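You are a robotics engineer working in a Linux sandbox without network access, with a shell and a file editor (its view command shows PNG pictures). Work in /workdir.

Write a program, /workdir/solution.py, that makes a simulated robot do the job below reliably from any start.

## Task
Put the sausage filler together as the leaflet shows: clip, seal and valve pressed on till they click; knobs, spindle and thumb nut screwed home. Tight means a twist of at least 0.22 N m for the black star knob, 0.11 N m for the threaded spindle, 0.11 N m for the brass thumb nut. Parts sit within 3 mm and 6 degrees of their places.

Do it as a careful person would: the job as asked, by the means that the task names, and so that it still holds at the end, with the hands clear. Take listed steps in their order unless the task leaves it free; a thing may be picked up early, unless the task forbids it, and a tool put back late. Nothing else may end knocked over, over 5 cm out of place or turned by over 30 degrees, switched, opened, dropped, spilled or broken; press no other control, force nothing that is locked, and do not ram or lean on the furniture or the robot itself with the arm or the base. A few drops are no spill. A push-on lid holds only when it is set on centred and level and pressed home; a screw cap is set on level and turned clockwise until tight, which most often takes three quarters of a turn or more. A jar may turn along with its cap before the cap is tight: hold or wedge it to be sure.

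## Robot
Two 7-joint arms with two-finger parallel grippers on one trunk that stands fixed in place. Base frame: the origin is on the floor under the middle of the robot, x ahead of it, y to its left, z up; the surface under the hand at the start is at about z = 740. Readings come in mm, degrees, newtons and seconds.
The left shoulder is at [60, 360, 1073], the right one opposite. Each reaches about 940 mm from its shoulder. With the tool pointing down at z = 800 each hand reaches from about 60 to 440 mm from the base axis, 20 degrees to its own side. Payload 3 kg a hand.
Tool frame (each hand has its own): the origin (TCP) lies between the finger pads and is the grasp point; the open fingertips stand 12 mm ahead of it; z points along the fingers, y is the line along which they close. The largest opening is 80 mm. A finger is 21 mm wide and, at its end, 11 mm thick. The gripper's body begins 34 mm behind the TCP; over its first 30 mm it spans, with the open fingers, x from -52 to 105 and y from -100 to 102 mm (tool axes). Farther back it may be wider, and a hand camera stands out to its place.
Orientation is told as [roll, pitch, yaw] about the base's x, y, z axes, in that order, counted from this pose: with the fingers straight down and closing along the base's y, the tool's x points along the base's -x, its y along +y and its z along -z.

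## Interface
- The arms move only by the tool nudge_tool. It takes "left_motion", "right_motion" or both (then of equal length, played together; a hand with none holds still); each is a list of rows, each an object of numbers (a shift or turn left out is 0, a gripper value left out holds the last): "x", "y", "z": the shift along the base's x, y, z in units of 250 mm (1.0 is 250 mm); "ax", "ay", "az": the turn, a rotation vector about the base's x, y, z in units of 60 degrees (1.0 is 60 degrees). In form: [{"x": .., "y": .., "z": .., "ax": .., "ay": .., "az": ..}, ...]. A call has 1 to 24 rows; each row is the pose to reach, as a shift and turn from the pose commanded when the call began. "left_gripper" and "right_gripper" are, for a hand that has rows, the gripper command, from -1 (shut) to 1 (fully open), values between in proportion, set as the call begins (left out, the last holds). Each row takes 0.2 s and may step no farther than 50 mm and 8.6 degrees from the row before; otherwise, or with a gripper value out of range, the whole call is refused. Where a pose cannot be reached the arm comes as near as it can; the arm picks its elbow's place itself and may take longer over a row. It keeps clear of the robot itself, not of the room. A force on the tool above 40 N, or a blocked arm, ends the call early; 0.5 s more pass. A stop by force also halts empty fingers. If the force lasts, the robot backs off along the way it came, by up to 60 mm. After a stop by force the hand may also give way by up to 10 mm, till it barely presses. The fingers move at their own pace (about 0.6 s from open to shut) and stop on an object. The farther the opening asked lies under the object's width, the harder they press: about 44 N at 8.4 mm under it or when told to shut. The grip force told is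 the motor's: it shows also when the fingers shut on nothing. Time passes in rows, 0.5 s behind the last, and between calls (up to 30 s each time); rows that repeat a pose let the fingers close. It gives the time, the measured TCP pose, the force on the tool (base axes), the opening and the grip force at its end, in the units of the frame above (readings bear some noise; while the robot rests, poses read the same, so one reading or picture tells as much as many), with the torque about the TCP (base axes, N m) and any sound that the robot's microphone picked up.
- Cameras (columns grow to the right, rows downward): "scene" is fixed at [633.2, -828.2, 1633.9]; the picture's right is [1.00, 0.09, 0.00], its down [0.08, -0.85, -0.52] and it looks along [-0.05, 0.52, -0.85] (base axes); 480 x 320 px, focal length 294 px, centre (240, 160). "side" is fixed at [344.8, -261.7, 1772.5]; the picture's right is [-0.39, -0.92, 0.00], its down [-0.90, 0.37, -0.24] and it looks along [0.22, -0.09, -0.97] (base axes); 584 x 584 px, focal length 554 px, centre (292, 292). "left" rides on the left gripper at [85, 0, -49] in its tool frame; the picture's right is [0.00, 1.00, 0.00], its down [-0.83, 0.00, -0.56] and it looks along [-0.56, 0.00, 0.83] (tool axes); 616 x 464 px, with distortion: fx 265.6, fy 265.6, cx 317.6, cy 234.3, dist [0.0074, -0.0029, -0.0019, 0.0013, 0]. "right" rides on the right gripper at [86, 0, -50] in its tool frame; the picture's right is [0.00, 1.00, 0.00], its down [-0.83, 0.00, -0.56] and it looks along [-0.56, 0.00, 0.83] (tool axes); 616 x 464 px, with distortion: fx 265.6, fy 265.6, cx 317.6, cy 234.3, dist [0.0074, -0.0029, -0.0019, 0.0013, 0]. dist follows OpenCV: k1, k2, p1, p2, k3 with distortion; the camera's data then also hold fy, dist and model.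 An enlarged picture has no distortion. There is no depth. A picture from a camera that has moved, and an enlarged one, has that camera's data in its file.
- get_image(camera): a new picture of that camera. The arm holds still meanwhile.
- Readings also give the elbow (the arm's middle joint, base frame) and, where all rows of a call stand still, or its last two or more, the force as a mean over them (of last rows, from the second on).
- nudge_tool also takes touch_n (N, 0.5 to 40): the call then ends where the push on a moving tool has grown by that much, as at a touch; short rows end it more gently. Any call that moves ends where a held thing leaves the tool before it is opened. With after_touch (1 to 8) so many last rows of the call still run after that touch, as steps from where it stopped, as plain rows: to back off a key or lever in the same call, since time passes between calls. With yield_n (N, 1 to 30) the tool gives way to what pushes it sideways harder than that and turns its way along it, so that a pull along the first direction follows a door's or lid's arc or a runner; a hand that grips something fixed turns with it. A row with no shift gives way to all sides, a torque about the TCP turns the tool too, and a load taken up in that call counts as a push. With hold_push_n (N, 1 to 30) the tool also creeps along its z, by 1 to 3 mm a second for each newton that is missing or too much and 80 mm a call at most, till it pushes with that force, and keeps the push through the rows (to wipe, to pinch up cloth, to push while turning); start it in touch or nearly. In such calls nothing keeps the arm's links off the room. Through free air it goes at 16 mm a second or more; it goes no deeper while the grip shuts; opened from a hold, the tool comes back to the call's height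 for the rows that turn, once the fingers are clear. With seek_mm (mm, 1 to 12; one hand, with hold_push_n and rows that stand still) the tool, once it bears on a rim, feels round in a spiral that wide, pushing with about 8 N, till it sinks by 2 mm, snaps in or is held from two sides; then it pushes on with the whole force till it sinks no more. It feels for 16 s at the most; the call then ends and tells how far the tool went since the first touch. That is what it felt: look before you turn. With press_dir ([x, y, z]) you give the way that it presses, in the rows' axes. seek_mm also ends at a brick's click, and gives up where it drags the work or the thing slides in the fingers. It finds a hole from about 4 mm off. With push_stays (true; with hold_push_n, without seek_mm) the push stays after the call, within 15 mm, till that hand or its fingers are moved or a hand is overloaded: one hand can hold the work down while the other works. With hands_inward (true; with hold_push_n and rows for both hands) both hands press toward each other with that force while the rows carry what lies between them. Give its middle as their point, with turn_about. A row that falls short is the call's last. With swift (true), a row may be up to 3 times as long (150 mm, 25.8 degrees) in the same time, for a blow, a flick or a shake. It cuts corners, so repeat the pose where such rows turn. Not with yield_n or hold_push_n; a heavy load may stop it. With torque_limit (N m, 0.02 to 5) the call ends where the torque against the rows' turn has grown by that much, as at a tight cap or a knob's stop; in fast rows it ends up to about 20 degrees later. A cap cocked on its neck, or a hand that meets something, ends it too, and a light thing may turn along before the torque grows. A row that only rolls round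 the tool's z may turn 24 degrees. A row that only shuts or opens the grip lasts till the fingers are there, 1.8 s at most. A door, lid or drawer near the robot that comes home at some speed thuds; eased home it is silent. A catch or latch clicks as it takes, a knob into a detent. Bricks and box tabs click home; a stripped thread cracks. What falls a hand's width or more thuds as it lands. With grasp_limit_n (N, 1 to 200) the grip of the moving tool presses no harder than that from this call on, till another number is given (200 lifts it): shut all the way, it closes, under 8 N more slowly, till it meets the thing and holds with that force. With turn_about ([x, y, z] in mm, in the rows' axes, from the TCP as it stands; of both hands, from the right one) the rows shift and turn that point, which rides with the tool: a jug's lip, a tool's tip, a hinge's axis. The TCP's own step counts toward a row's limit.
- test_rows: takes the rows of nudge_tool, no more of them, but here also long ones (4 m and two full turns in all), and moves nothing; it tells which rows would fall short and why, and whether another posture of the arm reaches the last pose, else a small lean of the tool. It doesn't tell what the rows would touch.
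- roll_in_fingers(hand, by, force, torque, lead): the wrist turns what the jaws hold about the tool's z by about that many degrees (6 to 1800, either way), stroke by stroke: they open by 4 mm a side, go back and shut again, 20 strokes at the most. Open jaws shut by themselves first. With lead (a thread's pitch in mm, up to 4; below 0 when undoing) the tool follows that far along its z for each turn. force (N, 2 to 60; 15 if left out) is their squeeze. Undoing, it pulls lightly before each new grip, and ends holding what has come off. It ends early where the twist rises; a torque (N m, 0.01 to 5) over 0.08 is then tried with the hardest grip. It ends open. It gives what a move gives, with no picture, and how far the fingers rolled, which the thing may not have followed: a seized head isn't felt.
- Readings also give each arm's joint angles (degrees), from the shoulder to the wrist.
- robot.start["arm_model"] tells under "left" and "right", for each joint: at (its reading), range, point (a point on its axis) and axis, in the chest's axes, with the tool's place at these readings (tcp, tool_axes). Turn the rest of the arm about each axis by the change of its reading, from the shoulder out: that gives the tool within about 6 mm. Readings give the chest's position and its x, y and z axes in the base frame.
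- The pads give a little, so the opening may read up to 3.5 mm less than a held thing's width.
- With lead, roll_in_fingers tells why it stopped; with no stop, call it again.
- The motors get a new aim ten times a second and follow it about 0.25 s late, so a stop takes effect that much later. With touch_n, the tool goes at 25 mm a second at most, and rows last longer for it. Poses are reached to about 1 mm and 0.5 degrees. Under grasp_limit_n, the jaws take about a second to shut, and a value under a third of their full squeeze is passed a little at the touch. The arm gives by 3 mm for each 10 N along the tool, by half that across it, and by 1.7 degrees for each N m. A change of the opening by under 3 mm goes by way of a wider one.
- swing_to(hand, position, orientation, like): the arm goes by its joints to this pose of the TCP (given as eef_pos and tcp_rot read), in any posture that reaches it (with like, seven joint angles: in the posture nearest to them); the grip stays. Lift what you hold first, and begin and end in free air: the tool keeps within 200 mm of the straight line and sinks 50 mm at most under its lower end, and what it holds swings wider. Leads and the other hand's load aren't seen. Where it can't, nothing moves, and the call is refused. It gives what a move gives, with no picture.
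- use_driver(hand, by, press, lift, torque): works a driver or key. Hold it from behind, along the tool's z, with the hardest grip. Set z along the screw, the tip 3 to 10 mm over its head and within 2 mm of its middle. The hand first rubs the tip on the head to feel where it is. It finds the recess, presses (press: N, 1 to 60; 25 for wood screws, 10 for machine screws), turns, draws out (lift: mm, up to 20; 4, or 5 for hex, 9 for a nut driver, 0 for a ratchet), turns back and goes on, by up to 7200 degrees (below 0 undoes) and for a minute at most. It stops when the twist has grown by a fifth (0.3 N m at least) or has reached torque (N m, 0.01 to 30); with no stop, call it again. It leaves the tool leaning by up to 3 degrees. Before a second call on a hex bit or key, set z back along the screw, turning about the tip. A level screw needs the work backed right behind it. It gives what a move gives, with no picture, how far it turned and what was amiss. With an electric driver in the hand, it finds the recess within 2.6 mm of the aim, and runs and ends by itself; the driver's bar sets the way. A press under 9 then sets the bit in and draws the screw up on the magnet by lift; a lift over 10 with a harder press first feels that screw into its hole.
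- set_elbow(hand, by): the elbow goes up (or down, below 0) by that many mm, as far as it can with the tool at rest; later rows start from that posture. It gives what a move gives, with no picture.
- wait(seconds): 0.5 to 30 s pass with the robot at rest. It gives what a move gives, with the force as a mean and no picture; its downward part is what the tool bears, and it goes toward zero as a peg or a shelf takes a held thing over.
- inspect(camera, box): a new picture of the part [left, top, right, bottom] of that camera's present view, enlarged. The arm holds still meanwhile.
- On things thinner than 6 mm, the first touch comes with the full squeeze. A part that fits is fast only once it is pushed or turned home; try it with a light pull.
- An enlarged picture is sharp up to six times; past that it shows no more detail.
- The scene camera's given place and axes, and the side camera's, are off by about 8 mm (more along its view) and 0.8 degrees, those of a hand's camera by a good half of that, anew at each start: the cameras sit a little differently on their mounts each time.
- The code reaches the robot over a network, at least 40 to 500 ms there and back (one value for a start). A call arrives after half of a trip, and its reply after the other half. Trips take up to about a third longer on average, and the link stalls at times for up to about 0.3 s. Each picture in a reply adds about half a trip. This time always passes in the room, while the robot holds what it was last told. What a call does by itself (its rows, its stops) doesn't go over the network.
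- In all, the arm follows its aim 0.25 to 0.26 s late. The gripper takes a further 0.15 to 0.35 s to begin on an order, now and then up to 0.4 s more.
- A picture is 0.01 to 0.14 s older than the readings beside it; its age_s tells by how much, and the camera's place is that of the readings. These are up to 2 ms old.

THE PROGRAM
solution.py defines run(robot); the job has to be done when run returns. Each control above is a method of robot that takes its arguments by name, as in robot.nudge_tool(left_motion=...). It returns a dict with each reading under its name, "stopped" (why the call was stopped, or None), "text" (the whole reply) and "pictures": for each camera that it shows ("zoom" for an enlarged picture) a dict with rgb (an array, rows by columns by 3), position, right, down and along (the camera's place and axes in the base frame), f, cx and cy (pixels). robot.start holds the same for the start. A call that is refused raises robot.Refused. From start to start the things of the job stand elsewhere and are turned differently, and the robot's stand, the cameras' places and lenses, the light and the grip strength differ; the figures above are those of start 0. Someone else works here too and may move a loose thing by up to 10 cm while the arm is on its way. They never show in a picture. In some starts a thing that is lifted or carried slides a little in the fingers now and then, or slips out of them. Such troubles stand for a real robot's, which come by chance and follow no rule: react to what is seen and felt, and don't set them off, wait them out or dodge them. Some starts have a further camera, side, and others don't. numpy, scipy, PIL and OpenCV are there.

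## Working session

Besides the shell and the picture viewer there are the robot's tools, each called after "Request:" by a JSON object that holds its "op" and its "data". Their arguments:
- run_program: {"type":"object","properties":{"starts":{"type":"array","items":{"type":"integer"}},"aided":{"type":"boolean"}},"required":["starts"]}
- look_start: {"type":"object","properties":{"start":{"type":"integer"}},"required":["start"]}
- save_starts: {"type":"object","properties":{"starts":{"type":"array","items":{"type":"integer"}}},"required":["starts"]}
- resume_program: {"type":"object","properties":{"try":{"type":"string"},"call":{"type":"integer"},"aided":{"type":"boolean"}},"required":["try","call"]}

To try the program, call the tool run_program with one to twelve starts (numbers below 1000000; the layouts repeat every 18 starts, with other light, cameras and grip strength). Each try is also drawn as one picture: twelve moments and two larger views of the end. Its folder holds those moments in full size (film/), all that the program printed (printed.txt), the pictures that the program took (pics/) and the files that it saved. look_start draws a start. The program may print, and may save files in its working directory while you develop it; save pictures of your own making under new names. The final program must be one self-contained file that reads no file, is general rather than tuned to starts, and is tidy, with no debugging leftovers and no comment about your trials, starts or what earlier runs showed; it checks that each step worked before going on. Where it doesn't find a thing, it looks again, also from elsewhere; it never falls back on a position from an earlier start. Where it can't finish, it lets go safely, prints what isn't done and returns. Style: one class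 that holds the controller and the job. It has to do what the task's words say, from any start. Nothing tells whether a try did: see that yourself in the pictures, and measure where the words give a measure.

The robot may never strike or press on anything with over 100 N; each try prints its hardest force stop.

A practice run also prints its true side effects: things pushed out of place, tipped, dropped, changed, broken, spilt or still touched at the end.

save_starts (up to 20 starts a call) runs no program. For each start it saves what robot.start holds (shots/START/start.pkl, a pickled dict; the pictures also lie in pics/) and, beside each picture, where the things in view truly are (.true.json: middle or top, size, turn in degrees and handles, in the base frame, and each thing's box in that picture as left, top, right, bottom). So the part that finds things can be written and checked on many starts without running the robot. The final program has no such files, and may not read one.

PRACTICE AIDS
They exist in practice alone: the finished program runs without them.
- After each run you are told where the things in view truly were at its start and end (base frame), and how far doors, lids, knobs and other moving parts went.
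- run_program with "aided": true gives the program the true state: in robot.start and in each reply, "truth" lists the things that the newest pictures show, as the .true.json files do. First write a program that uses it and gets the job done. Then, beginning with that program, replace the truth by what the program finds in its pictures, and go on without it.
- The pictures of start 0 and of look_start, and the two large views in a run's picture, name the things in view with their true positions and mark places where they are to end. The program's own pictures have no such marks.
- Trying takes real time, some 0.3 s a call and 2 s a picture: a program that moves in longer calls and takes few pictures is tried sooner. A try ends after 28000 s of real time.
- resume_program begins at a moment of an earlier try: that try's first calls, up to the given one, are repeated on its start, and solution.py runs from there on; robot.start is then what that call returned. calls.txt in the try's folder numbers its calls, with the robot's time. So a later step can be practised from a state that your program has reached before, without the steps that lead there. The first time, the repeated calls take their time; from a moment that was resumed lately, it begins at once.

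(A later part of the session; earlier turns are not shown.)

View /workdir/m.png

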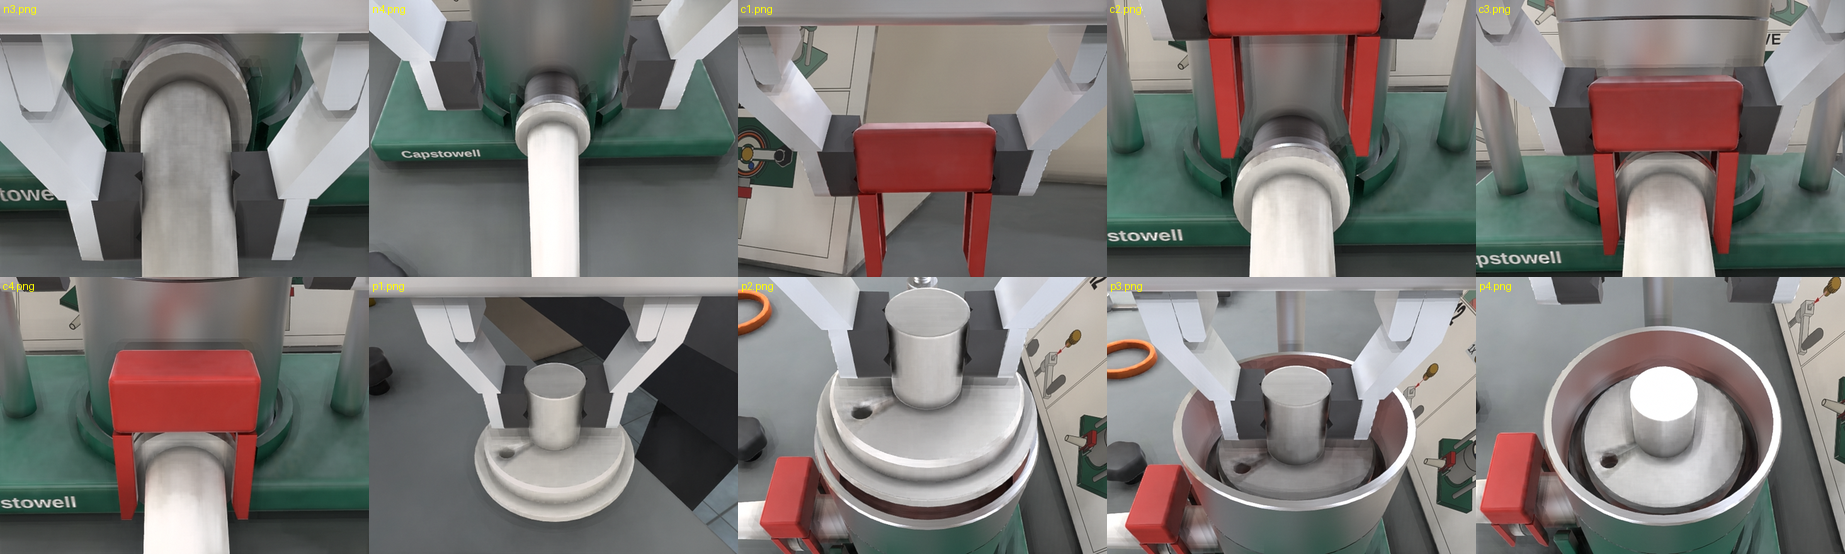

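```bash
cd /workdir && ls && cat devlib.py && cat exp.py && cat solution.py
```

```text
__pycache__
devlib.py
dims.py
dump.py
exp.py
h.png
handov.py
m.png
m1.png
m2.png
m3.png
m4.png
mont.py
ov
pics
runs
shots
solution.py
start0
vis.py
import numpy as np, pickle, json
from scipy.spatial.transform import Rotation as Rot
from PIL import Image
R0=np.diag([-1.,1.,-1.])
def Rof(rpy): return Rot.from_euler('xyz',rpy,degrees=True).as_matrix()@R0
def rpy_of(R): return Rot.from_matrix(R@R0).as_euler('xyz',degrees=True)
def proj(p,X):
    d=np.asarray(X,float)-p['position']; z=d@p['along']
    return np.stack([p['cx']+p['f']*(d@p['right'])/z,p['cy']+p.get('fy',p['f'])*(d@p['down'])/z],-1)
class Dev:
    def __init__(s,robot):
        s.r=robot; s.last=robot.start; s.n=0; s.truth={}; s.note(robot.start)
        if 'right_tcp_rot' not in robot.start: s.note(robot.wait(seconds=.5))
    def note(s,r):
        if 'left_eef_pos' in r: s.last=r
        for t in r.get('truth') or []:
            n=t['name']
            if n=='black star knob':
                n='knob0' if 'knob0' not in s.truth or np.linalg.norm(np.subtract(s.truth['knob0']['centre'],t['centre']))<20 else 'knob1'
            s.truth[n]=t
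        return r
    def swing(s,h,p,rpy,**k):
        return s.note(s.r.swing_to(hand=h,position=[float(x) for x in p],orientation=[float(x) for x in rpy],**k))
    def save(s,name,pic,**extra):
        Image.fromarray(pic['rgb']).save(name+'.png'); pickle.dump(dict(pic,**extra),open(name+'.pkl','wb'))
    def shot(s,h,name):
        r=s.note(s.r.get_image(camera=h)); p=r['pictures'][h]; s.save(name,p,truth=r.get('truth')); return p
    def zoom(s,h,box,name):
        r=s.note(s.r.inspect(camera=h,box=[int(b) for b in box])); p=r['pictures']['zoom']; s.save(name,p,truth=r.get('truth')); return p
CAM=np.array([85,0,-49.])
def look(d,h,X,yaw,elev,dist,size,name,pitch=0,zmin=830):
    """camera sees X from elevation elev at distance dist; hand yaw"""
    X=np.array(X,float); a=np.radians(yaw); e=np.radians(elev)
    C=X+dist*np.array([-np.cos(a)*np.cos(e),-np.sin(a)*np.cos(e),np.sin(e)])
    R=Rof([0,pitch,yaw]); P=C-R@CAM
    P[2]=max(P[2],zmin)
    cur=np.array(d.last[h+'_eef_pos'])
    try:
        if cur[2]<990: d.swing(h,[cur[0],cur[1],1000],d.last[h+'_tcp_rot'])
        d.swing(h,[P[0],P[1],max(P[2],1000)],[0,pitch,yaw])
        if P[2]<1000: d.swing(h,P,[0,pitch,yaw])
    except d.r.Refused as ex:
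        print(name,'refused',ex); return
    C=np.array(d.last[h+'_eef_pos'])+R@CAM
    p=dict(position=C,right=R@[0,1,0],down=R@[-.827,0,-.562],along=R@[-.562,0,.827],f=265.6,cx=317.6,cy=234.3)
    u,v=proj(p,X); w=max(103,265.6*size/((X-C)@p['along'])); hh=w*464/616
    u=np.clip(u,w/2,616-w/2); v=np.clip(v,hh/2,464-hh/2)
    return d.zoom(h,[u-w/2,v-hh/2,u+w/2,v+hh/2],name)
from vis import pose,apply,inv
np.set_printoptions(precision=2,suppress=True,linewidth=160)
def tool(p,yaw=0,pitch=0,roll=0):
    T=np.eye(4); T[:3,:3]=Rof([roll,pitch,yaw]); T[:3,3]=p; return T
def tcp(d,h): 
    T=np.eye(4); T[:3,:3]=Rof(d.last[h+'_tcp_rot']); T[:3,3]=d.last[h+'_eef_pos']; return T
STD=('time','left_','right_','chest','left joints','right joints')
def extra(r): return ' | '.join(l for l in r['text'].split('\n') if not l.startswith(STD))
def show(d,h,tag=''):
    r=d.last; print(tag,np.array(r[h+'_eef_pos']),r[h+'_tcp_rot'],'F',r[h+'_contact_force'],'M',r[h+'_torque'],'w',r[h+'_width'],r[h+'_finger_force'],extra(r))
def rel(d,h,dp=(0,0,0),rv=(0,0,0),step=40,hold=0,w=None,tag=None,astep=8,**k):
    dp=np.array(dp,float); rv=np.array(rv,float)
    n=max(1,int(np.ceil(max(np.linalg.norm(dp)/step,np.linalg.norm(rv)/astep))))
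    calls=int(np.ceil((n+hold)/24)); n=int(np.ceil(n/calls))
    for c in range(calls):
        rows=[dict(zip(['x','y','z','ax','ay','az'],map(float,np.r_[dp/250,rv/60]*min(i,n)/n/calls))) for i in range(1,n+1+(hold if c==calls-1 else 0))][:24]
        kk=dict(k); kk[h+'_motion']=rows
        if w is not None: kk[h+'_gripper']=w/40-1
        r=d.note(d.r.nudge_tool(**kk))
        if r['stopped']: break
    if tag is not None or r['stopped']: show(d,h,tag or '')
    return r
def goto(d,h,T,fine=0,**k):
    for i in range(1+fine):
        C=tcp(d,h); rv=Rot.from_matrix(T[:3,:3]@C[:3,:3].T).as_rotvec(degrees=True)
        r=rel(d,h,T[:3,3]-C[:3,3],rv,**k)
    return r
def up(T,z): T=T.copy(); T[2,3]+=z; return T
def atz(T,z): T=T.copy(); T[2,3]=z; return T
def sw(d,h,T,**k): return d.swing(h,T[:3,3],rpy_of(T[:3,:3]),**k)
def dirv(a): return np.array([np.cos(np.radians(a)),np.sin(np.radians(a)),0])
def tr(d,n):
    t=[t for t in d.last.get('truth') or [] if n in t['name']]; print('   truth',[(x['name'],x['centre'],x['yaw'],x['tilt']) for x in t])
def snap(d,h,name,X=None,size=120):
    if X is None: X=tcp(d,h)[:3,3]
    T=tcp(d,h); R=T[:3,:3]; C=apply(T,CAM)
    p=dict(position=C,right=R@[0,1,0],down=R@[-.827,0,-.562],along=R@[-.562,0,.827],f=265.6,cx=317.6,cy=234.3)
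    u,v=proj(p,X); w=min(616,max(103,265.6*size/((X-C)@p['along']))); hh=w*464/616
    u=np.clip(u,w/2,616-w/2); v=np.clip(v,hh/2,464-hh/2)
    return d.zoom(h,[u-w/2,v-hh/2,u+w/2,v+hh/2],name)
def settle(d,h,T,tol=0.7,n=8,**k):
    for i in range(n):
        C=tcp(d,h); e=T[:3,3]-C[:3,3]; rv=Rot.from_matrix(T[:3,:3]@C[:3,:3].T).as_rotvec(degrees=True)
        if np.linalg.norm(e[:2])<tol and abs(e[2])<1.5*tol and np.linalg.norm(rv)<.5: break
        if rel(d,h,e*(1 if np.linalg.norm(e)>5 else .7),rv,step=15,hold=1,**k)['stopped']: raise SystemExit
    return i
def travel(d,h,T,z=1020,w=None):
    C=tcp(d,h)
    if C[2,3]<z-5: goto(d,h,atz(C,z),step=25)
    sw(d,h,atz(T,z))
    if w: rel(d,h,hold=2,w=w)
def pick(d,h,T,w,z=1020,**k):
    travel(d,h,T,z,w); goto(d,h,up(T,25),step=25); settle(d,h,up(T,20)); goto(d,h,T,step=7); settle(d,h,T)
    rel(d,h,hold=5,w=0,tag='grip',**k)
def TT(d,n,dy=0,dx=0):
    t=[t for k,t in d.truth.items() if n in k][0]; T=pose((*t['centre'][:2],740),t['yaw']); return T@pose((dx,dy,0))
from devlib import *
h='right'
B=pose((655,-135,740),-92)@pose((0,-5.5,0))
def release(d,w,lift=40):
    rel(d,h,hold=3,w=w); rel(d,h,(0,0,lift),step=10)
def barrel(d):
    A=pose((626,86,740),-161)@pose((0,12.3,0)); G=tool((0,-39.5,92),180)
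    pick(d,h,A@G,24)
    rel(d,h,(0,0,30),step=8,hold=3,tag='lifted'); snap(d,h,'b1',size=200); tr(d,'barrel')
    travel(d,h,B@G); snap(d,h,'b2',size=200); tr(d,'barrel')
    T=up(B@G,18); goto(d,h,up(T,25),step=15); settle(d,h,up(T,22)); snap(d,h,'b3',apply(B,(0,0,30)),size=200); tr(d,'barrel')
    rel(d,h,(0,0,-28),step=2,touch_n=8,tag='touch'); print(T[:3,3])
    release(d,24,80)
    snap(d,h,'b4',apply(B,(0,0,60)),size=200); tr(d,'barrel')
def nozzle(d):
    N=pose((480,-177,754),98)@pose(rotvec=(0,-96.8,0))@pose((0,0,-28.5))   # origin flange face, z to tip
    G=np.eye(4); G[:3,:3]=np.c_[[0,0,1],[0,1,0],[-1,0,0]]; G[:3,3]=(0,0,35)
    T=N@G; print(rpy_of(T[:3,:3]),T[:3,3])
    pick(d,h,T,44)
    rel(d,h,(0,0,30),step=8,hold=3,tag='lifted'); snap(d,h,'n1',size=140); tr(d,'nozzle')
    T=B@tool((0,-65.5-35,39),90); out=-B[:3,1]
    P=T.copy(); P[:3,3]+=out*28
    travel(d,h,P); goto(d,h,up(P,20),step=20); settle(d,h,P); snap(d,h,'n2',apply(B,(0,-75,39)),size=90); tr(d,'nozzle')
    for i in range(3): rel(d,h,-out*12,step=2,touch_n=8,tag='push'); print(apply(inv(T),tcp(d,h)[:3,3]))
    snap(d,h,'n3',apply(B,(0,-75,39)),size=90); tr(d,'nozzle')
    release(d,40,60)
    snap(d,h,'n4',apply(B,(0,-75,39)),size=160); tr(d,'nozzle')
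def seek(d,push,mm=4,tag='seek',n=4,**k):
    d.note(d.r.nudge_tool(right_motion=[{}]*n,hold_push_n=push,seek_mm=mm,**k)); show(d,h,tag)
def nozzle2(d):
    T=B@tool((0,-65.5-35,41.8),90); out=-B[:3,1]
    P=T.copy(); P[:3,3]+=out*28
    travel(d,h,P); goto(d,h,up(P,20),step=20); settle(d,h,P)
    rel(d,h,-out*34,step=2,touch_n=8,tag='push'); print(apply(inv(T),tcp(d,h)[:3,3]))
    if apply(inv(T),tcp(d,h)[:3,3])[0]>3:
        seek(d,12,press_dir=[float(x) for x in -out]); print(apply(inv(T),tcp(d,h)[:3,3]))
    snap(d,h,'n3',apply(B,(0,-75,39)),size=90); tr(d,'nozzle')
    release(d,40,60)
    snap(d,h,'n4',apply(B,(0,-75,39)),size=160); tr(d,'nozzle')
def clip(d):
    C=pose((719,-333,740),108); G=tool((0,0,43),90,0)@pose(rotvec=(0,0,0))
    G=pose((0,0,42))@pose(rotvec=(25,0,0))@tool((0,0,0),90)
    T=C@pose(yaw=180)@G; print(rpy_of(T[:3,:3]))
    pick(d,h,T,56)
    rel(d,h,(0,0,30),step=8,hold=3,tag='lifted'); snap(d,h,'c1',size=100); tr(d,'clip')
    T=B@pose((0,-65.5,41.8+17-32))@G
    travel(d,h,T); goto(d,h,up(T,50),step=20); settle(d,h,up(T,34)); snap(d,h,'c2',apply(B,(0,-66,55)),size=100); tr(d,'clip')
    rel(d,h,(0,0,-42),step=2,touch_n=6,tag='touch'); print(tcp(d,h)[:3,3]-T[:3,3])
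    snap(d,h,'c3',apply(B,(0,-66,55)),size=100); tr(d,'clip')
    rel(d,h,(0,0,-20),step=1,touch_n=25,tag='press'); print(tcp(d,h)[:3,3]-T[:3,3])
    release(d,56,40);snap(d,h,'c4',apply(B,(0,-66,55)),size=100); tr(d,'clip')
def piston(d):
    C=pose((357,84,740),-1); G=tool((0,0,34),240)
    pick(d,h,C@G,40)
    rel(d,h,(0,0,30),step=8,hold=3,tag='lifted'); snap(d,h,'p1',size=130); tr(d,'piston')
    T=B@pose((0,0,90),-60+180)@G
    T=B@pose((0,0,90),-60)@G; T=T@pose(yaw=0)
    travel(d,h,T); goto(d,h,up(T,50),step=20); settle(d,h,up(T,36)); snap(d,h,'p2',apply(B,(0,0,120)),size=130); tr(d,'piston')
    rel(d,h,(0,0,-44),step=2,touch_n=6,tag='touch'); print(tcp(d,h)[:3,3]-T[:3,3])
    if tcp(d,h)[2,3]-T[2,3]>6: seek(d,10); print(tcp(d,h)[:3,3]-T[:3,3])
    snap(d,h,'p3',apply(B,(0,0,110)),size=130); tr(d,'piston')
    release(d,30,60);snap(d,h,'p4',apply(B,(0,0,110)),size=130); tr(d,'piston')
import sys; sys.path.insert(0,'/workdir')
from exp import *
def run(robot):
    d=Dev(robot)
    nozzle2(d); clip(d); piston(d)
```

```bash
cd /workdir && cat vis.py && cat dims.py && tail -5 runs/015_start4/calls.txt
```

```text
import numpy as np, cv2
from scipy.spatial.transform import Rotation
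from scipy.ndimage import map_coordinates

def pose(p=(0,0,0), yaw=0.0, rotvec=None):
    T=np.eye(4); T[:3,3]=p
    T[:3,:3]=Rotation.from_rotvec((0,0,yaw) if rotvec is None else rotvec,degrees=True).as_matrix()
    return T
def apply(T,X): return np.asarray(X,float)@T[:3,:3].T+T[:3,3]
inv=np.linalg.inv

def loft(rings, closed=False):
    """Skin over rings of equally many points (counter-clockwise, listed from the bottom over the outside to the top)."""
    rings=np.asarray(rings,float); m,n,_=rings.shape
    V=rings.reshape(-1,3); F=[]
    j=np.arange(n); k=(j+1)%n
    for i in range(m if closed else m-1):
        a,b=i*n,(i+1)%m*n
        F+= [np.c_[a+j,a+k,b+k],np.c_[a+j,b+k,b+j]]
    if not closed:
        V=np.vstack([V,rings[0].mean(0),rings[-1].mean(0)]); top=(m-1)*n
        F+= [np.c_[k,j,0*j+m*n],np.c_[top+j,top+k,0*j+m*n+1]]
    return V,np.vstack(F)
def lathe(profile, at=None, closed=False, n=40, lobes=0, depth=0.0):
    a=np.arange(n)*2*np.pi/n; s=(1+np.pi**2/(3*n*n))*(1-depth*(1-np.cos(lobes*a))/2)
    V,F=loft([np.c_[r*s*np.cos(a),r*s*np.sin(a),0*a+z] for r,z in profile],closed)
    return (V if at is None else apply(at,V)),F
def box(x0,x1,y0,y1,z0,z1):
    x0,x1=sorted((x0,x1)); y0,y1=sorted((y0,y1))
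    return loft([[(x0,y0,z),(x1,y0,z),(x1,y1,z),(x0,y1,z)] for z in (z0,z1)])

class Shape:
    def __init__(self,*pieces):
        V,F,n=[],[],0
        for v,f in pieces:
            V.append(v);F.append(f+n);n+=len(v)
        self.V=np.vstack(V); self.F=np.vstack(F)
        t=self.V[self.F]; N=np.cross(t[:,1]-t[:,0],t[:,2]-t[:,0]); self.N=N/np.linalg.norm(N,axis=1,keepdims=True).clip(1e-12)
        half=np.sort(np.concatenate([self.F[:,[0,1]],self.F[:,[1,2]],self.F[:,[2,0]]]),axis=1)
        order=np.lexsort(half.T); face=order%len(self.F)
        E,sides=half[order[::2]],np.c_[face[::2],face[1::2]]
        bend=(self.N[sides[:,0]]*self.N[sides[:,1]]).sum(1)
        keep=bend<0.99999
        self.E,self.sides,self.sharp=E[keep],sides[keep],bend[keep]<0.5
    def facing(self,eye):
        return ((eye-self.V[self.F[:,0]])*self.N).sum(1)>0

class View:
    def __init__(self,pic,T=None):
        self.rgb=pic['rgb']; self.f=np.array([pic['f'],pic.get('fy',pic['f'])]); self.c=np.array([pic['cx'],pic['cy']],float)
        if T is None:
            T=np.eye(4); T[:3,:3]=Rotation.from_matrix(np.c_[pic['right'],pic['down'],pic['along']]).as_matrix(); T[:3,3]=pic['position']
        self.T=T; self.cache={}
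    def pixel(self,C): return C[...,:2]/C[...,2:]*self.f+self.c
    def project(self,X): return self.pixel(apply(inv(self.T),X))
    def ray(self,uv):
        uv=np.asarray(uv,float); d=np.concatenate([(uv-self.c)/self.f,np.ones(uv.shape[:-1]+(1,))],-1)
        return d@self.T[:3,:3].T
    def on_plane(self,uv,z):
        d=self.ray(uv); return self.T[:3,3]+d*((z-self.T[2,3])/d[...,2:])
    def smooth(self,s):
        if s not in self.cache: self.cache[s]=cv2.GaussianBlur(self.rgb.astype(np.float32),(0,0),s)
        return self.cache[s]
    def hidden(self,C,bodies,slack=0.4):
        uv=self.pixel(C); out=np.zeros(len(C),bool)
        for shape,T in bodies:
            M=inv(self.T)@T; W=apply(M,shape.V)
            F=shape.F[shape.facing(inv(M)[:3,3])&(W[shape.F,2].min(1)>5)]
            if not len(F) or not len(C): continue
            P=self.pixel(W[F]); lo,hi=P.min(1),P.max(1)
            i,k=np.nonzero((uv[:,None,0]>lo[:,0])&(uv[:,None,0]<hi[:,0])&(uv[:,None,1]>lo[:,1])&(uv[:,None,1]<hi[:,1]))
            D=P[k]-uv[i,None]; A,B=D[:,[1,2,0]],D[:,[2,0,1]]
            w=A[...,0]*B[...,1]-A[...,1]*B[...,0]; tot=w.sum(1,keepdims=True); w=w/np.where(abs(tot)<1e-9,1e-9,tot)
            out[i[(w.min(1)>0)&((w/W[F[k],2]).sum(1)*(C[i,2]-slack)>1)]]=True
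        return out
    def outline(self,shape,T,others=(),step=5.0,creases=True):
        """-> edge index, share along it, image normal, is-contour"""
        M=inv(self.T)@T; W=apply(M,shape.V); front=shape.facing(inv(M)[:3,3])[shape.sides]
        contour=front[:,0]!=front[:,1]
        e=np.nonzero((contour|(shape.sharp&front.all(1)&creases))&(W[shape.E,2].min(1)>10))[0]
        P=self.pixel(W[shape.E[e]]); d=P[:,1]-P[:,0]; L=np.linalg.norm(d,axis=1).clip(1e-6,3000)
        end=np.cumsum(L); s=np.arange(step/2,end[-1] if len(e) else 0,step); k=np.searchsorted(end,s)
        t=1-(end[k]-s)/L[k]; nrm=d[k][:,::-1]*(1,-1); nrm/=np.linalg.norm(nrm,axis=1,keepdims=True).clip(1e-9); e=e[k]
        C=W[shape.E[e,0]]*(1-t[:,None])+W[shape.E[e,1]]*t[:,None]
        uv=self.pixel(C); h,w=self.rgb.shape[:2]
        out=shape.N[shape.sides[e]].sum(1)@M[:3,:3].T
        nrm*=np.where(((self.pixel(C+0.01*out)-uv)*nrm).sum(1)<0,-1,1)[:,None]
        ok=(uv>3).all(1)&(uv<(w-4,h-4)).all(1)
        ok[ok]=~self.hidden(C[ok],[(shape,T),*others])
        return e[ok],t[ok],nrm[ok],contour[e[ok]]
    def strength(self,uv,nrm,reach,blur):
        s=np.arange(-reach-1,reach+1.01); Q=(uv[:,None]+nrm[:,None]*s[:,None]-0.5).astype(np.float32)
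        I=cv2.remap(self.smooth(blur),Q[...,0],Q[...,1],cv2.INTER_LINEAR,borderMode=cv2.BORDER_REPLICATE)
        return np.linalg.norm(I[:,2:]-I[:,:-2],axis=2)/2
    def match(self,uv,nrm,reach,blur=1.0):
        G=self.strength(uv,nrm,reach+1,blur); s=np.arange(-reach,reach+1)
        mid=G[:,1:-1]; peak=(mid>=G[:,:-2])&(mid>G[:,2:])
        k=(np.sqrt(mid)*peak*np.exp(-0.7*(s/reach)**2)).argmax(1); i=np.arange(len(k))
        a,b,c=G[i,k],G[i,k+1],G[i,k+2]
        return s[k]+0.5*(a-c)/np.minimum(a-2*b+c,-1e-6)*peak[i,k],b*peak[i,k]
def edge_points(shape,e,t,V=None):
    V=shape.V if V is None else V
    return V[shape.E[e,0]]*(1-t[:,None])+V[shape.E[e,1]]*t[:,None]
def draw(view,bodies,img=None,col=(255,0,255),others=()):
    img=view.rgb.copy() if img is None else img
    for i,(s,T) in enumerate(bodies):
        e,t,n,c=view.outline(s,T,[b for j,b in enumerate(bodies) if j!=i]+list(others),step=4)
        for (u,v),cc in zip(view.project(apply(T,edge_points(s,e,t))),c):
            cv2.circle(img,(int((u-.5)*16),int((v-.5)*16)),12,col if cc else (0,255,255),-1,cv2.LINE_AA,4)
    return img
from vis import *
import pickle,glob,json,sys
from PIL import Image
OUT=lambda z:pose((0,0,z),rotvec=(90,0,0))   # local z -> -y
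def models(d):
    class D: pass
    D=D(); D.__dict__.update(d); M={}
    M['clip']=lambda:[box(-D.cl_x,D.cl_x,-D.cl_y,D.cl_y,D.cl_z,D.cl_h)]+[box(a*D.cl_xi,a*D.cl_xo,b*D.cl_yi,b*D.cl_yo,D.cl_0,D.cl_z) for a in(1,-1) for b in(1,-1)]
    M['nut']=lambda:[lathe([(D.n_r0,0),(D.n_r0,D.n_z),(D.n_r,D.n_z),(D.n_r,D.n_h-1.2),(D.n_r-1.2,D.n_h)])]
    M['knob']=lambda:[lathe([(D.k_r0,0),(D.k_r0,D.k_z)]),lathe([(D.k_r-1.5,D.k_z),(D.k_r,D.k_z+1.5),(D.k_r,D.k_h-1.5),(D.k_r-1.5,D.k_h)],n=48,lobes=6,depth=D.k_d/10)]
    M['ring']=lambda:[lathe([(D.r_o,0),(D.r_o,D.r_h),(D.r_i+1,D.r_h),(D.r_i,D.r_h-1),(D.r_i,0)],closed=True,n=48)]
    M['noz']=lambda:[lathe([(D.z_s-1.5,-D.z_l),(D.z_s,-D.z_l+2),(D.z_s,0),(D.z_f,0),(D.z_f,D.z_t),(D.z_c,D.z_t),(D.z_e,D.z_L)])]
    M['pis']=lambda:[lathe([(D.p_r,0),(D.p_r,D.p_z),(D.p_r1,D.p_z),(D.p_r1,D.p_z1-1.2),(D.p_r1-1.2,D.p_z1),(D.p_b,D.p_z1),(D.p_b,D.p_h-.5),(D.p_b-.5,D.p_h)],n=48),lathe([(D.p_hr,D.p_z1-.1),(D.p_hr,D.p_z1+.1)],pose((D.p_hx,0,0)),n=16)]
    def sq(a,z): return [(a,a,z),(-a,a,z),(-a,-a,z),(a,-a,z)]
    M['crank']=lambda:[loft([sq(D.c_o,0),sq(D.c_o,D.c_h),sq(D.c_i,D.c_h),sq(D.c_i,0)],True),box(D.c_o,D.c_l,-D.c_w,D.c_w,0,D.c_t),lathe([(D.c_r0,D.c_t),(D.c_r,D.c_z),(D.c_r,D.c_H-1.5),(D.c_r-1.5,D.c_H)],pose((D.c_x,0,0)),n=24)]
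    M['barrel']=lambda:[lathe([(D.b_r,0),(D.b_r,D.b_h),(D.b_i,D.b_h),(D.b_i,D.b_m)],n=48),lathe([(D.b_n,37),(D.b_n,D.b_f0),(D.b_f,D.b_f0),(D.b_f,D.b_f1),(D.b_b,D.b_f1),(D.b_b,45)],OUT(D.b_z),n=32)]
    M['base']=lambda:[box(-D.a_x,D.a_x,D.a_y0,D.a_y1,D.a_z0,D.a_z),lathe([(D.a_ro,D.a_z),(D.a_ro,D.a_rz),(D.a_ri,D.a_rz),(D.a_ri,D.a_z)],closed=True,n=48)]+[lathe([(D.a_pr,D.a_z),(D.a_pr,D.a_pz),(D.a_sr,D.a_pz),(D.a_sr,D.a_h-1),(D.a_sr-.8,D.a_h)],pose((s*D.a_px,0,0)),n=20) for s in(1,-1)]+[box(s*D.a_li,s*D.a_lo,D.a_ly0,D.a_ly1,D.a_z,D.a_lz) for s in(1,-1)]
    def eye(x,r,h): return lathe([(r,0),(r,D.g_h),(h,D.g_h),(h,0)],pose((x,0,0)),closed=True,n=32)
    M['bar']=lambda:[eye(0,D.g_r,D.g_c),eye(D.g_x,D.g_e,D.g_eh),eye(-D.g_x,D.g_e,D.g_eh)]+[box(s*11,s*(D.g_x-7),-D.g_w,D.g_w,0,D.g_h-.02) for s in(1,-1)]
    M['spin']=lambda:[lathe([(D.s_r,30),(D.s_r,D.s_z0),(D.s_c,D.s_z0),(D.s_c,D.s_z1),(D.s_t,D.s_z1),(D.s_t,D.s_h)],n=32),loft([sq(D.s_q,D.s_z1),sq(D.s_q,D.s_z2),sq(D.s_q-1.5,D.s_z2+3)])]
    M['valve']=lambda:[lathe([(D.v_r,0),(D.v_r,D.v_h-.6),(D.v_r-.6,D.v_h)],n=32)]
    M['block']=lambda:[box(-D.w_x,D.w_x,-D.w_y,D.w_y,0,D.w_h)]
    return M
d0=dict(cl_x=19,cl_y=9,cl_z=32,cl_h=48,cl_xi=13.7,cl_xo=19,cl_yi=5.2,cl_yo=9,cl_0=0,n_r0=7.5,n_z=13,n_r=12,n_h=22,k_r0=8.5,k_z=12,k_r=18,k_h=26,k_d=1.2,r_o=36.5,r_h=9,r_i=30.5,
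 z_s=10,z_l=23,z_f=16.5,z_t=5,z_c=11,z_e=7.5,z_L=80,p_r=36.5,p_z=4,p_r1=30.5,p_z1=13,p_b=11,p_h=40,p_hr=3,p_hx=22,c_o=12,c_h=12,c_i=5.5,c_l=76,c_w=8,c_t=6,c_r0=6.5,c_r=9.5,c_z=18,c_H=45,c_x=67,
 b_r=41,b_h=100,b_i=38,b_m=70,b_n=13.5,b_f0=62,b_f=16.5,b_f1=66,b_b=10.3,b_z=21,a_x=100,a_y0=-52,a_y1=61,a_z0=4,a_z=18,a_ro=47.5,a_ri=42,a_rz=26,a_pr=7,a_pz=134,a_sr=4,a_h=158,a_px=75,a_li=14,a_lo=19,a_ly0=-52,a_ly1=-44,a_lz=46,
 g_h=14,g_r=16.5,g_c=8,g_x=75,g_e=13,g_eh=4.5,g_w=11,s_r=6,s_z0=78,s_c=11.5,s_z1=93,s_t=3,s_h=118,s_q=5,s_z2=102,v_r=6,v_h=22,w_x=25,w_y=48,w_h=34)
P0=dict(clip=(651,-690,740,53),nut=(636,-548,740,0),knob=(479,-369,740,171+30),ring=(527,-238,740,0),pis=(543,-32,740,107),crank=(565+27,-129-17,740,148),barrel=(674-10.6,2+7.5,740,55),base=(733+3.8,-249+2.5,740,123),bar=(566,-485,740,-94),spin=(749,-461,744,-73),valve=(699,-477,774,0),block=(728,-468,740,-73),noz=(459+2.2,-122+31.2,756.4,86))
def T_of(n,p):
    T=pose(p[:3],p[3])
    return T@pose(rotvec=(0,-97+p[4],0)) if n=='noz' else T
files=sorted(glob.glob('runs/004_start0/*.pkl'))
views={f.split('/')[-1][:-4]:View(pickle.load(open(f,'rb'))) for f in files}
obs=[(k,k.split('_')[0]) for k in views]+[(k,'block') for k in views if k[:4] in('spin','valv')]+[(k,'valve') for k in views if k[:4]=='spin']+[('base_s2',n) for n in('noz','pis','crank','barrel','ring')]+[('bar_s0','nut'),('bar_top','nut'),('base_s1','block'),('base_s1','spin')]
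T0={k:v.T.copy() for k,v in views.items()}
par=dict(d0); sig={k:1.5 for k in d0}
for n,p in P0.items():
    for i,x in enumerate(list(p)+[0]): par[f'{n}{i}']=x; sig[f'{n}{i}']=[.7,.7,.05,1,1][i]
sig['noz2']=1; sig['spin2']=0.01
for i in range(7): par[f'cam{i}']=0; sig[f'cam{i}']=[4,4,4,.5,.5,.5,.001][i]
for k in views:
    for i in range(6): par[f'{k}.{i}']=0; sig[f'{k}.{i}']=[.4,.4,.4,.06,.06,.06][i]
sig["cam6"]=.02
F0={k:v.f.copy() for k,v in views.items()}
prior=dict(par)
def cam(k,par):
    g=lambda n,r:[par[f'{n}{i}'] for i in r]
    views[k].f=F0[k]*(1+par['cam6']/100)
    views[k].T=T0[k]@pose(g(k+'.',(0,1,2)),rotvec=g(k+'.',(3,4,5)))@pose(g('cam',(0,1,2)),rotvec=g('cam',(3,4,5)))
def Tn(n,par): return T_of(n,[par[f'{n}{i}'] for i in range(5)])
names=list(par); idx={n:i for i,n in enumerate(names)}
pre=dict(clip='cl_',nut='n_',knob='k_',ring='r_',noz='z_',pis='p_',crank='c_',barrel='b_',base='a_',bar='g_',spin='s_',valve='v_',block='w_')
def verts(n,par): return np.vstack([v for v,f in models(par)[n]()])
for it,reach in enumerate([30,24,18,14,10,8,6,5,4,4,3,3]):
    S={n:Shape(*m()) for n,m in models(par).items()}
    H=np.diag([1/sig[n]**2*(1 if (it>2 or n not in d0) else 1e4) for n in names]); b=H@np.array([prior[n]-par[n] for n in names]); rep=[]
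    for k,n in obs:
        cam(k,par); v=views[k]; T=Tn(n,par)
        e,t,nrm,c=v.outline(S[n],T,[(S[m],Tn(m,par)) for kk,m in obs if kk==k and m!=n],step=4)
        if len(e)<5: continue
        def uv(p,V=None):
            cam(k,p); return (v.project(apply(Tn(n,p),edge_points(S[n],e,t,V)))*nrm).sum(1)
        off,g=v.match(v.project(apply(T,edge_points(S[n],e,t))),nrm,reach,1.0)
        w=np.minimum(g/12,1)**2/(1+(off/(reach/3))**2)**2*np.where(c,1,.4)/4
        use=[q for q in names if q.startswith(pre[n]) and q in d0]+[f'{n}{i}' for i in range(5)]+[f'cam{i}' for i in range(7)]+[f'{k}.{i}' for i in range(6)]
        u0=uv(par); J=[]
        for q in use:
            p=dict(par); p[q]+=1e-3; J.append((uv(p,verts(n,p) if q in d0 else None)-u0)/1e-3)
        J=np.array(J).T; ii=[idx[q] for q in use]
        H[np.ix_(ii,ii)]+=J.T@(J*w[:,None]); b[ii]+=J.T@(w*off); rep.append(np.median(abs(off)))
    dx=np.linalg.solve(H,b)
    for n,x in zip(names,dx): par[n]+=x
    print(it,np.round(np.mean(rep),2),[round(float(par[f'cam{i}']),2) for i in range(7)])
print(' '.join(f'{k}={par[k]:.2f}' for k in d0))
for n in P0: print(n,np.round([par[f'{n}{i}']-prior[f'{n}{i}'] for i in range(5)],2))
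print('view noise',np.std([[par[f'{k}.{i}'] for i in range(6)] for k in views],0).round(3))
S={n:Shape(*m()) for n,m in models(par).items()}
import os; os.makedirs('ov',exist_ok=True)
for k,v in views.items():
    cam(k,par); Image.fromarray(draw(v,[(S[n],Tn(n,par)) for kk,n in obs if kk==k])).save(f'ov/{k}.png')
107 171.2 s nudge_tool
108 171.3 s inspect
109 173.8 s nudge_tool
110 175.6 s nudge_tool
111 175.8 s inspect
```

```bash
cd /workdir && cat dump.py && python dump.py 4 && ls runs runs/015_start4 runs/015_start4/pics && cat runs/015_start4/printed.txt | tail -30
```

```text
import json,glob,pickle,sys
for s in map(int,sys.argv[1:]):
    T={}
    for f in sorted(glob.glob(f'shots/{s}/pics/*.true.json')):
        for t in json.load(open(f))['things']:
            T[(t['name'],tuple(t['centre']))]=t
    d=pickle.load(open(f'shots/{s}/start.pkl','rb'))
    print('---',s,list(d['pictures']),d['left_eef_pos'],d['right_eef_pos'],d['chest position'])
    print('; '.join(f"{t['name'].split()[-1]} {[int(x) for x in t['centre']]} {int(t['yaw'])}"+(f" t{t['tilt']}" if t['tilt'] else '') for k,t in sorted(T.items())))
--- 4 ['scene', 'right', 'left', 'side'] [478.6, 75.0, 1034.7] [545.6, -356.8, 1074.2] [1.0, 0.5, 1073.1]
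knob [498, 315, 753] -90; knob [426, -73, 753] -1; knob [518, -53, 753] -99; valve [522, -314, 781] -108; nut [405, -256, 751] -111; crank [598, -562, 762] -27; barrel [626, 86, 790] -161; bar [378, -417, 747] -114; base [655, -135, 819] -92; ring [460, 133, 744] 25; clip [719, -333, 764] 108; block [551, -324, 757] -108; spindle [572, -330, 803] -108; crown [403, 285, 749] -90; nozzle [480, -177, 754] 98 t97; piston [357, 84, 760] -1
runs:
002_start0
003_start0
004_start0
006_start0
007_start7
008_start7
009_start7
010_start7
011_start7
012_start4
013_start4
014_start4
015_start4

runs/015_start4:
c1.pkl
c1.png
c2.pkl
c2.png
c3.pkl
c3.png
c4.pkl
c4.png
calls.txt
film
film.png
n3.pkl
n3.png
n4.pkl
n4.png
p1.pkl
p1.png
p2.pkl
p2.png
p3.pkl
p3.png
p4.pkl
p4.png
pics
printed.txt
solution.py

runs/015_start4/pics:
050_zoom.json
050_zoom.png
063_zoom.json
063_zoom.png
066_zoom.json
066_zoom.png
080_zoom.json
080_zoom.png
087_zoom.json
087_zoom.png
090_zoom.json
090_zoom.png
095_zoom.json
095_zoom.png
118_zoom.json
118_zoom.png
132_zoom.json
132_zoom.png
135_zoom.json
135_zoom.png
138_zoom.json
138_zoom.png
push [ 549.9 -131.3  782.9] [0.3, -0.3, -2.2] F [-0.3, -0.5, -0.7] M [0.0, 0.0, 0.0] w 19.3 30.5 stopped in row 17 (right hand): the force on the tool changed by as much as was asked; the commanded pose now lies on the row's line, as far along as the tool got
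[-0.83  0.03 -1.1 ]
   truth [('white nozzle', [556.0, -131.0, 782.0], 60.0, 90), ('red nozzle clip', [719.0, -333.0, 764.0], 108.0, 0)]
   truth [('white nozzle', [556.0, -131.0, 781.0], 30.0, 91), ('red nozzle clip', [719.0, -333.0, 764.0], 108.0, 0)]
[  0. -25.  18.]
grip [ 719.  -333.4  782.4] [0.3, -25.1, 17.8] F [-0.6, -1.0, -0.6] M [-0.02, 0.02, -0.03] w 37.5 30.4 
lifted [ 719.3 -333.3  812. ] [0.3, -25.1, 17.8] F [0.5, 0.1, 0.0] M [0.0, 0.0, 0.01] w 37.5 31.6 
   truth [('red nozzle clip', [719.0, -333.0, 795.0], 108.0, 0)]
   truth [('red nozzle clip', [585.0, -133.0, 825.0], 88.0, 1)]
touch [ 584.5 -133.4  809.9] [0.3, -25.0, -2.1] F [-0.2, -0.5, -0.2] M [0.1, -0.03, 0.05] w 37.3 30.4 heard: snap | stopped in row 19 (right hand): the force on the tool changed by as much as was asked; the commanded pose now lies on the row's line, as far along as the tool got
[ 0.46 -0.88  1.1 ]
   truth [('red nozzle clip', [584.0, -133.0, 792.0], 88.0, 0)]
press [ 583.6 -133.6  810.5] [0.2, -24.9, -2.1] F [-2.7, -0.3, 4.4] M [0.19, 0.09, 0.04] w 37.3 31.1 stopped in row 13 (right hand): the force on the tool changed by as much as was asked; the commanded pose now lies on the row's line, as far along as the tool got
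[-0.44 -1.08  1.7 ]
   truth [('red nozzle clip', [584.0, -132.0, 792.0], 88.0, 0)]
grip [356.8  84.2 774.3] [0.0, 0.2, -121.1] F [0.5, 0.6, 0.1] M [-0.01, 0.02, 0.02] w 20.6 30.8 
lifted [358.4  84.4 804.2] [0.0, 0.2, -121.0] F [-0.6, 0.0, -1.2] M [-0.01, -0.03, -0.01] w 20.6 30.9 
   truth [('white piston', [358.0, 84.0, 790.0], -1.0, 0)]
   truth [('white piston', [650.0, -135.0, 885.0], -152.0, 0)]
touch [ 650.7 -134.9  864.2] [-0.2, 0.0, 87.7] F [0.0, -0.5, 0.0] M [0.0, 0.0, 0.05] w 20.6 31.1 stopped in row 21 (right hand): the force on the tool changed by as much as was asked; the commanded pose now lies on the row's line, as far along as the tool got
[ 1.2  -0.09  0.2 ]
   truth [('white piston', [650.0, -135.0, 850.0], -152.0, 0)]
   truth [('white piston', [650.0, -135.0, 850.0], -152.0, 0)]
```

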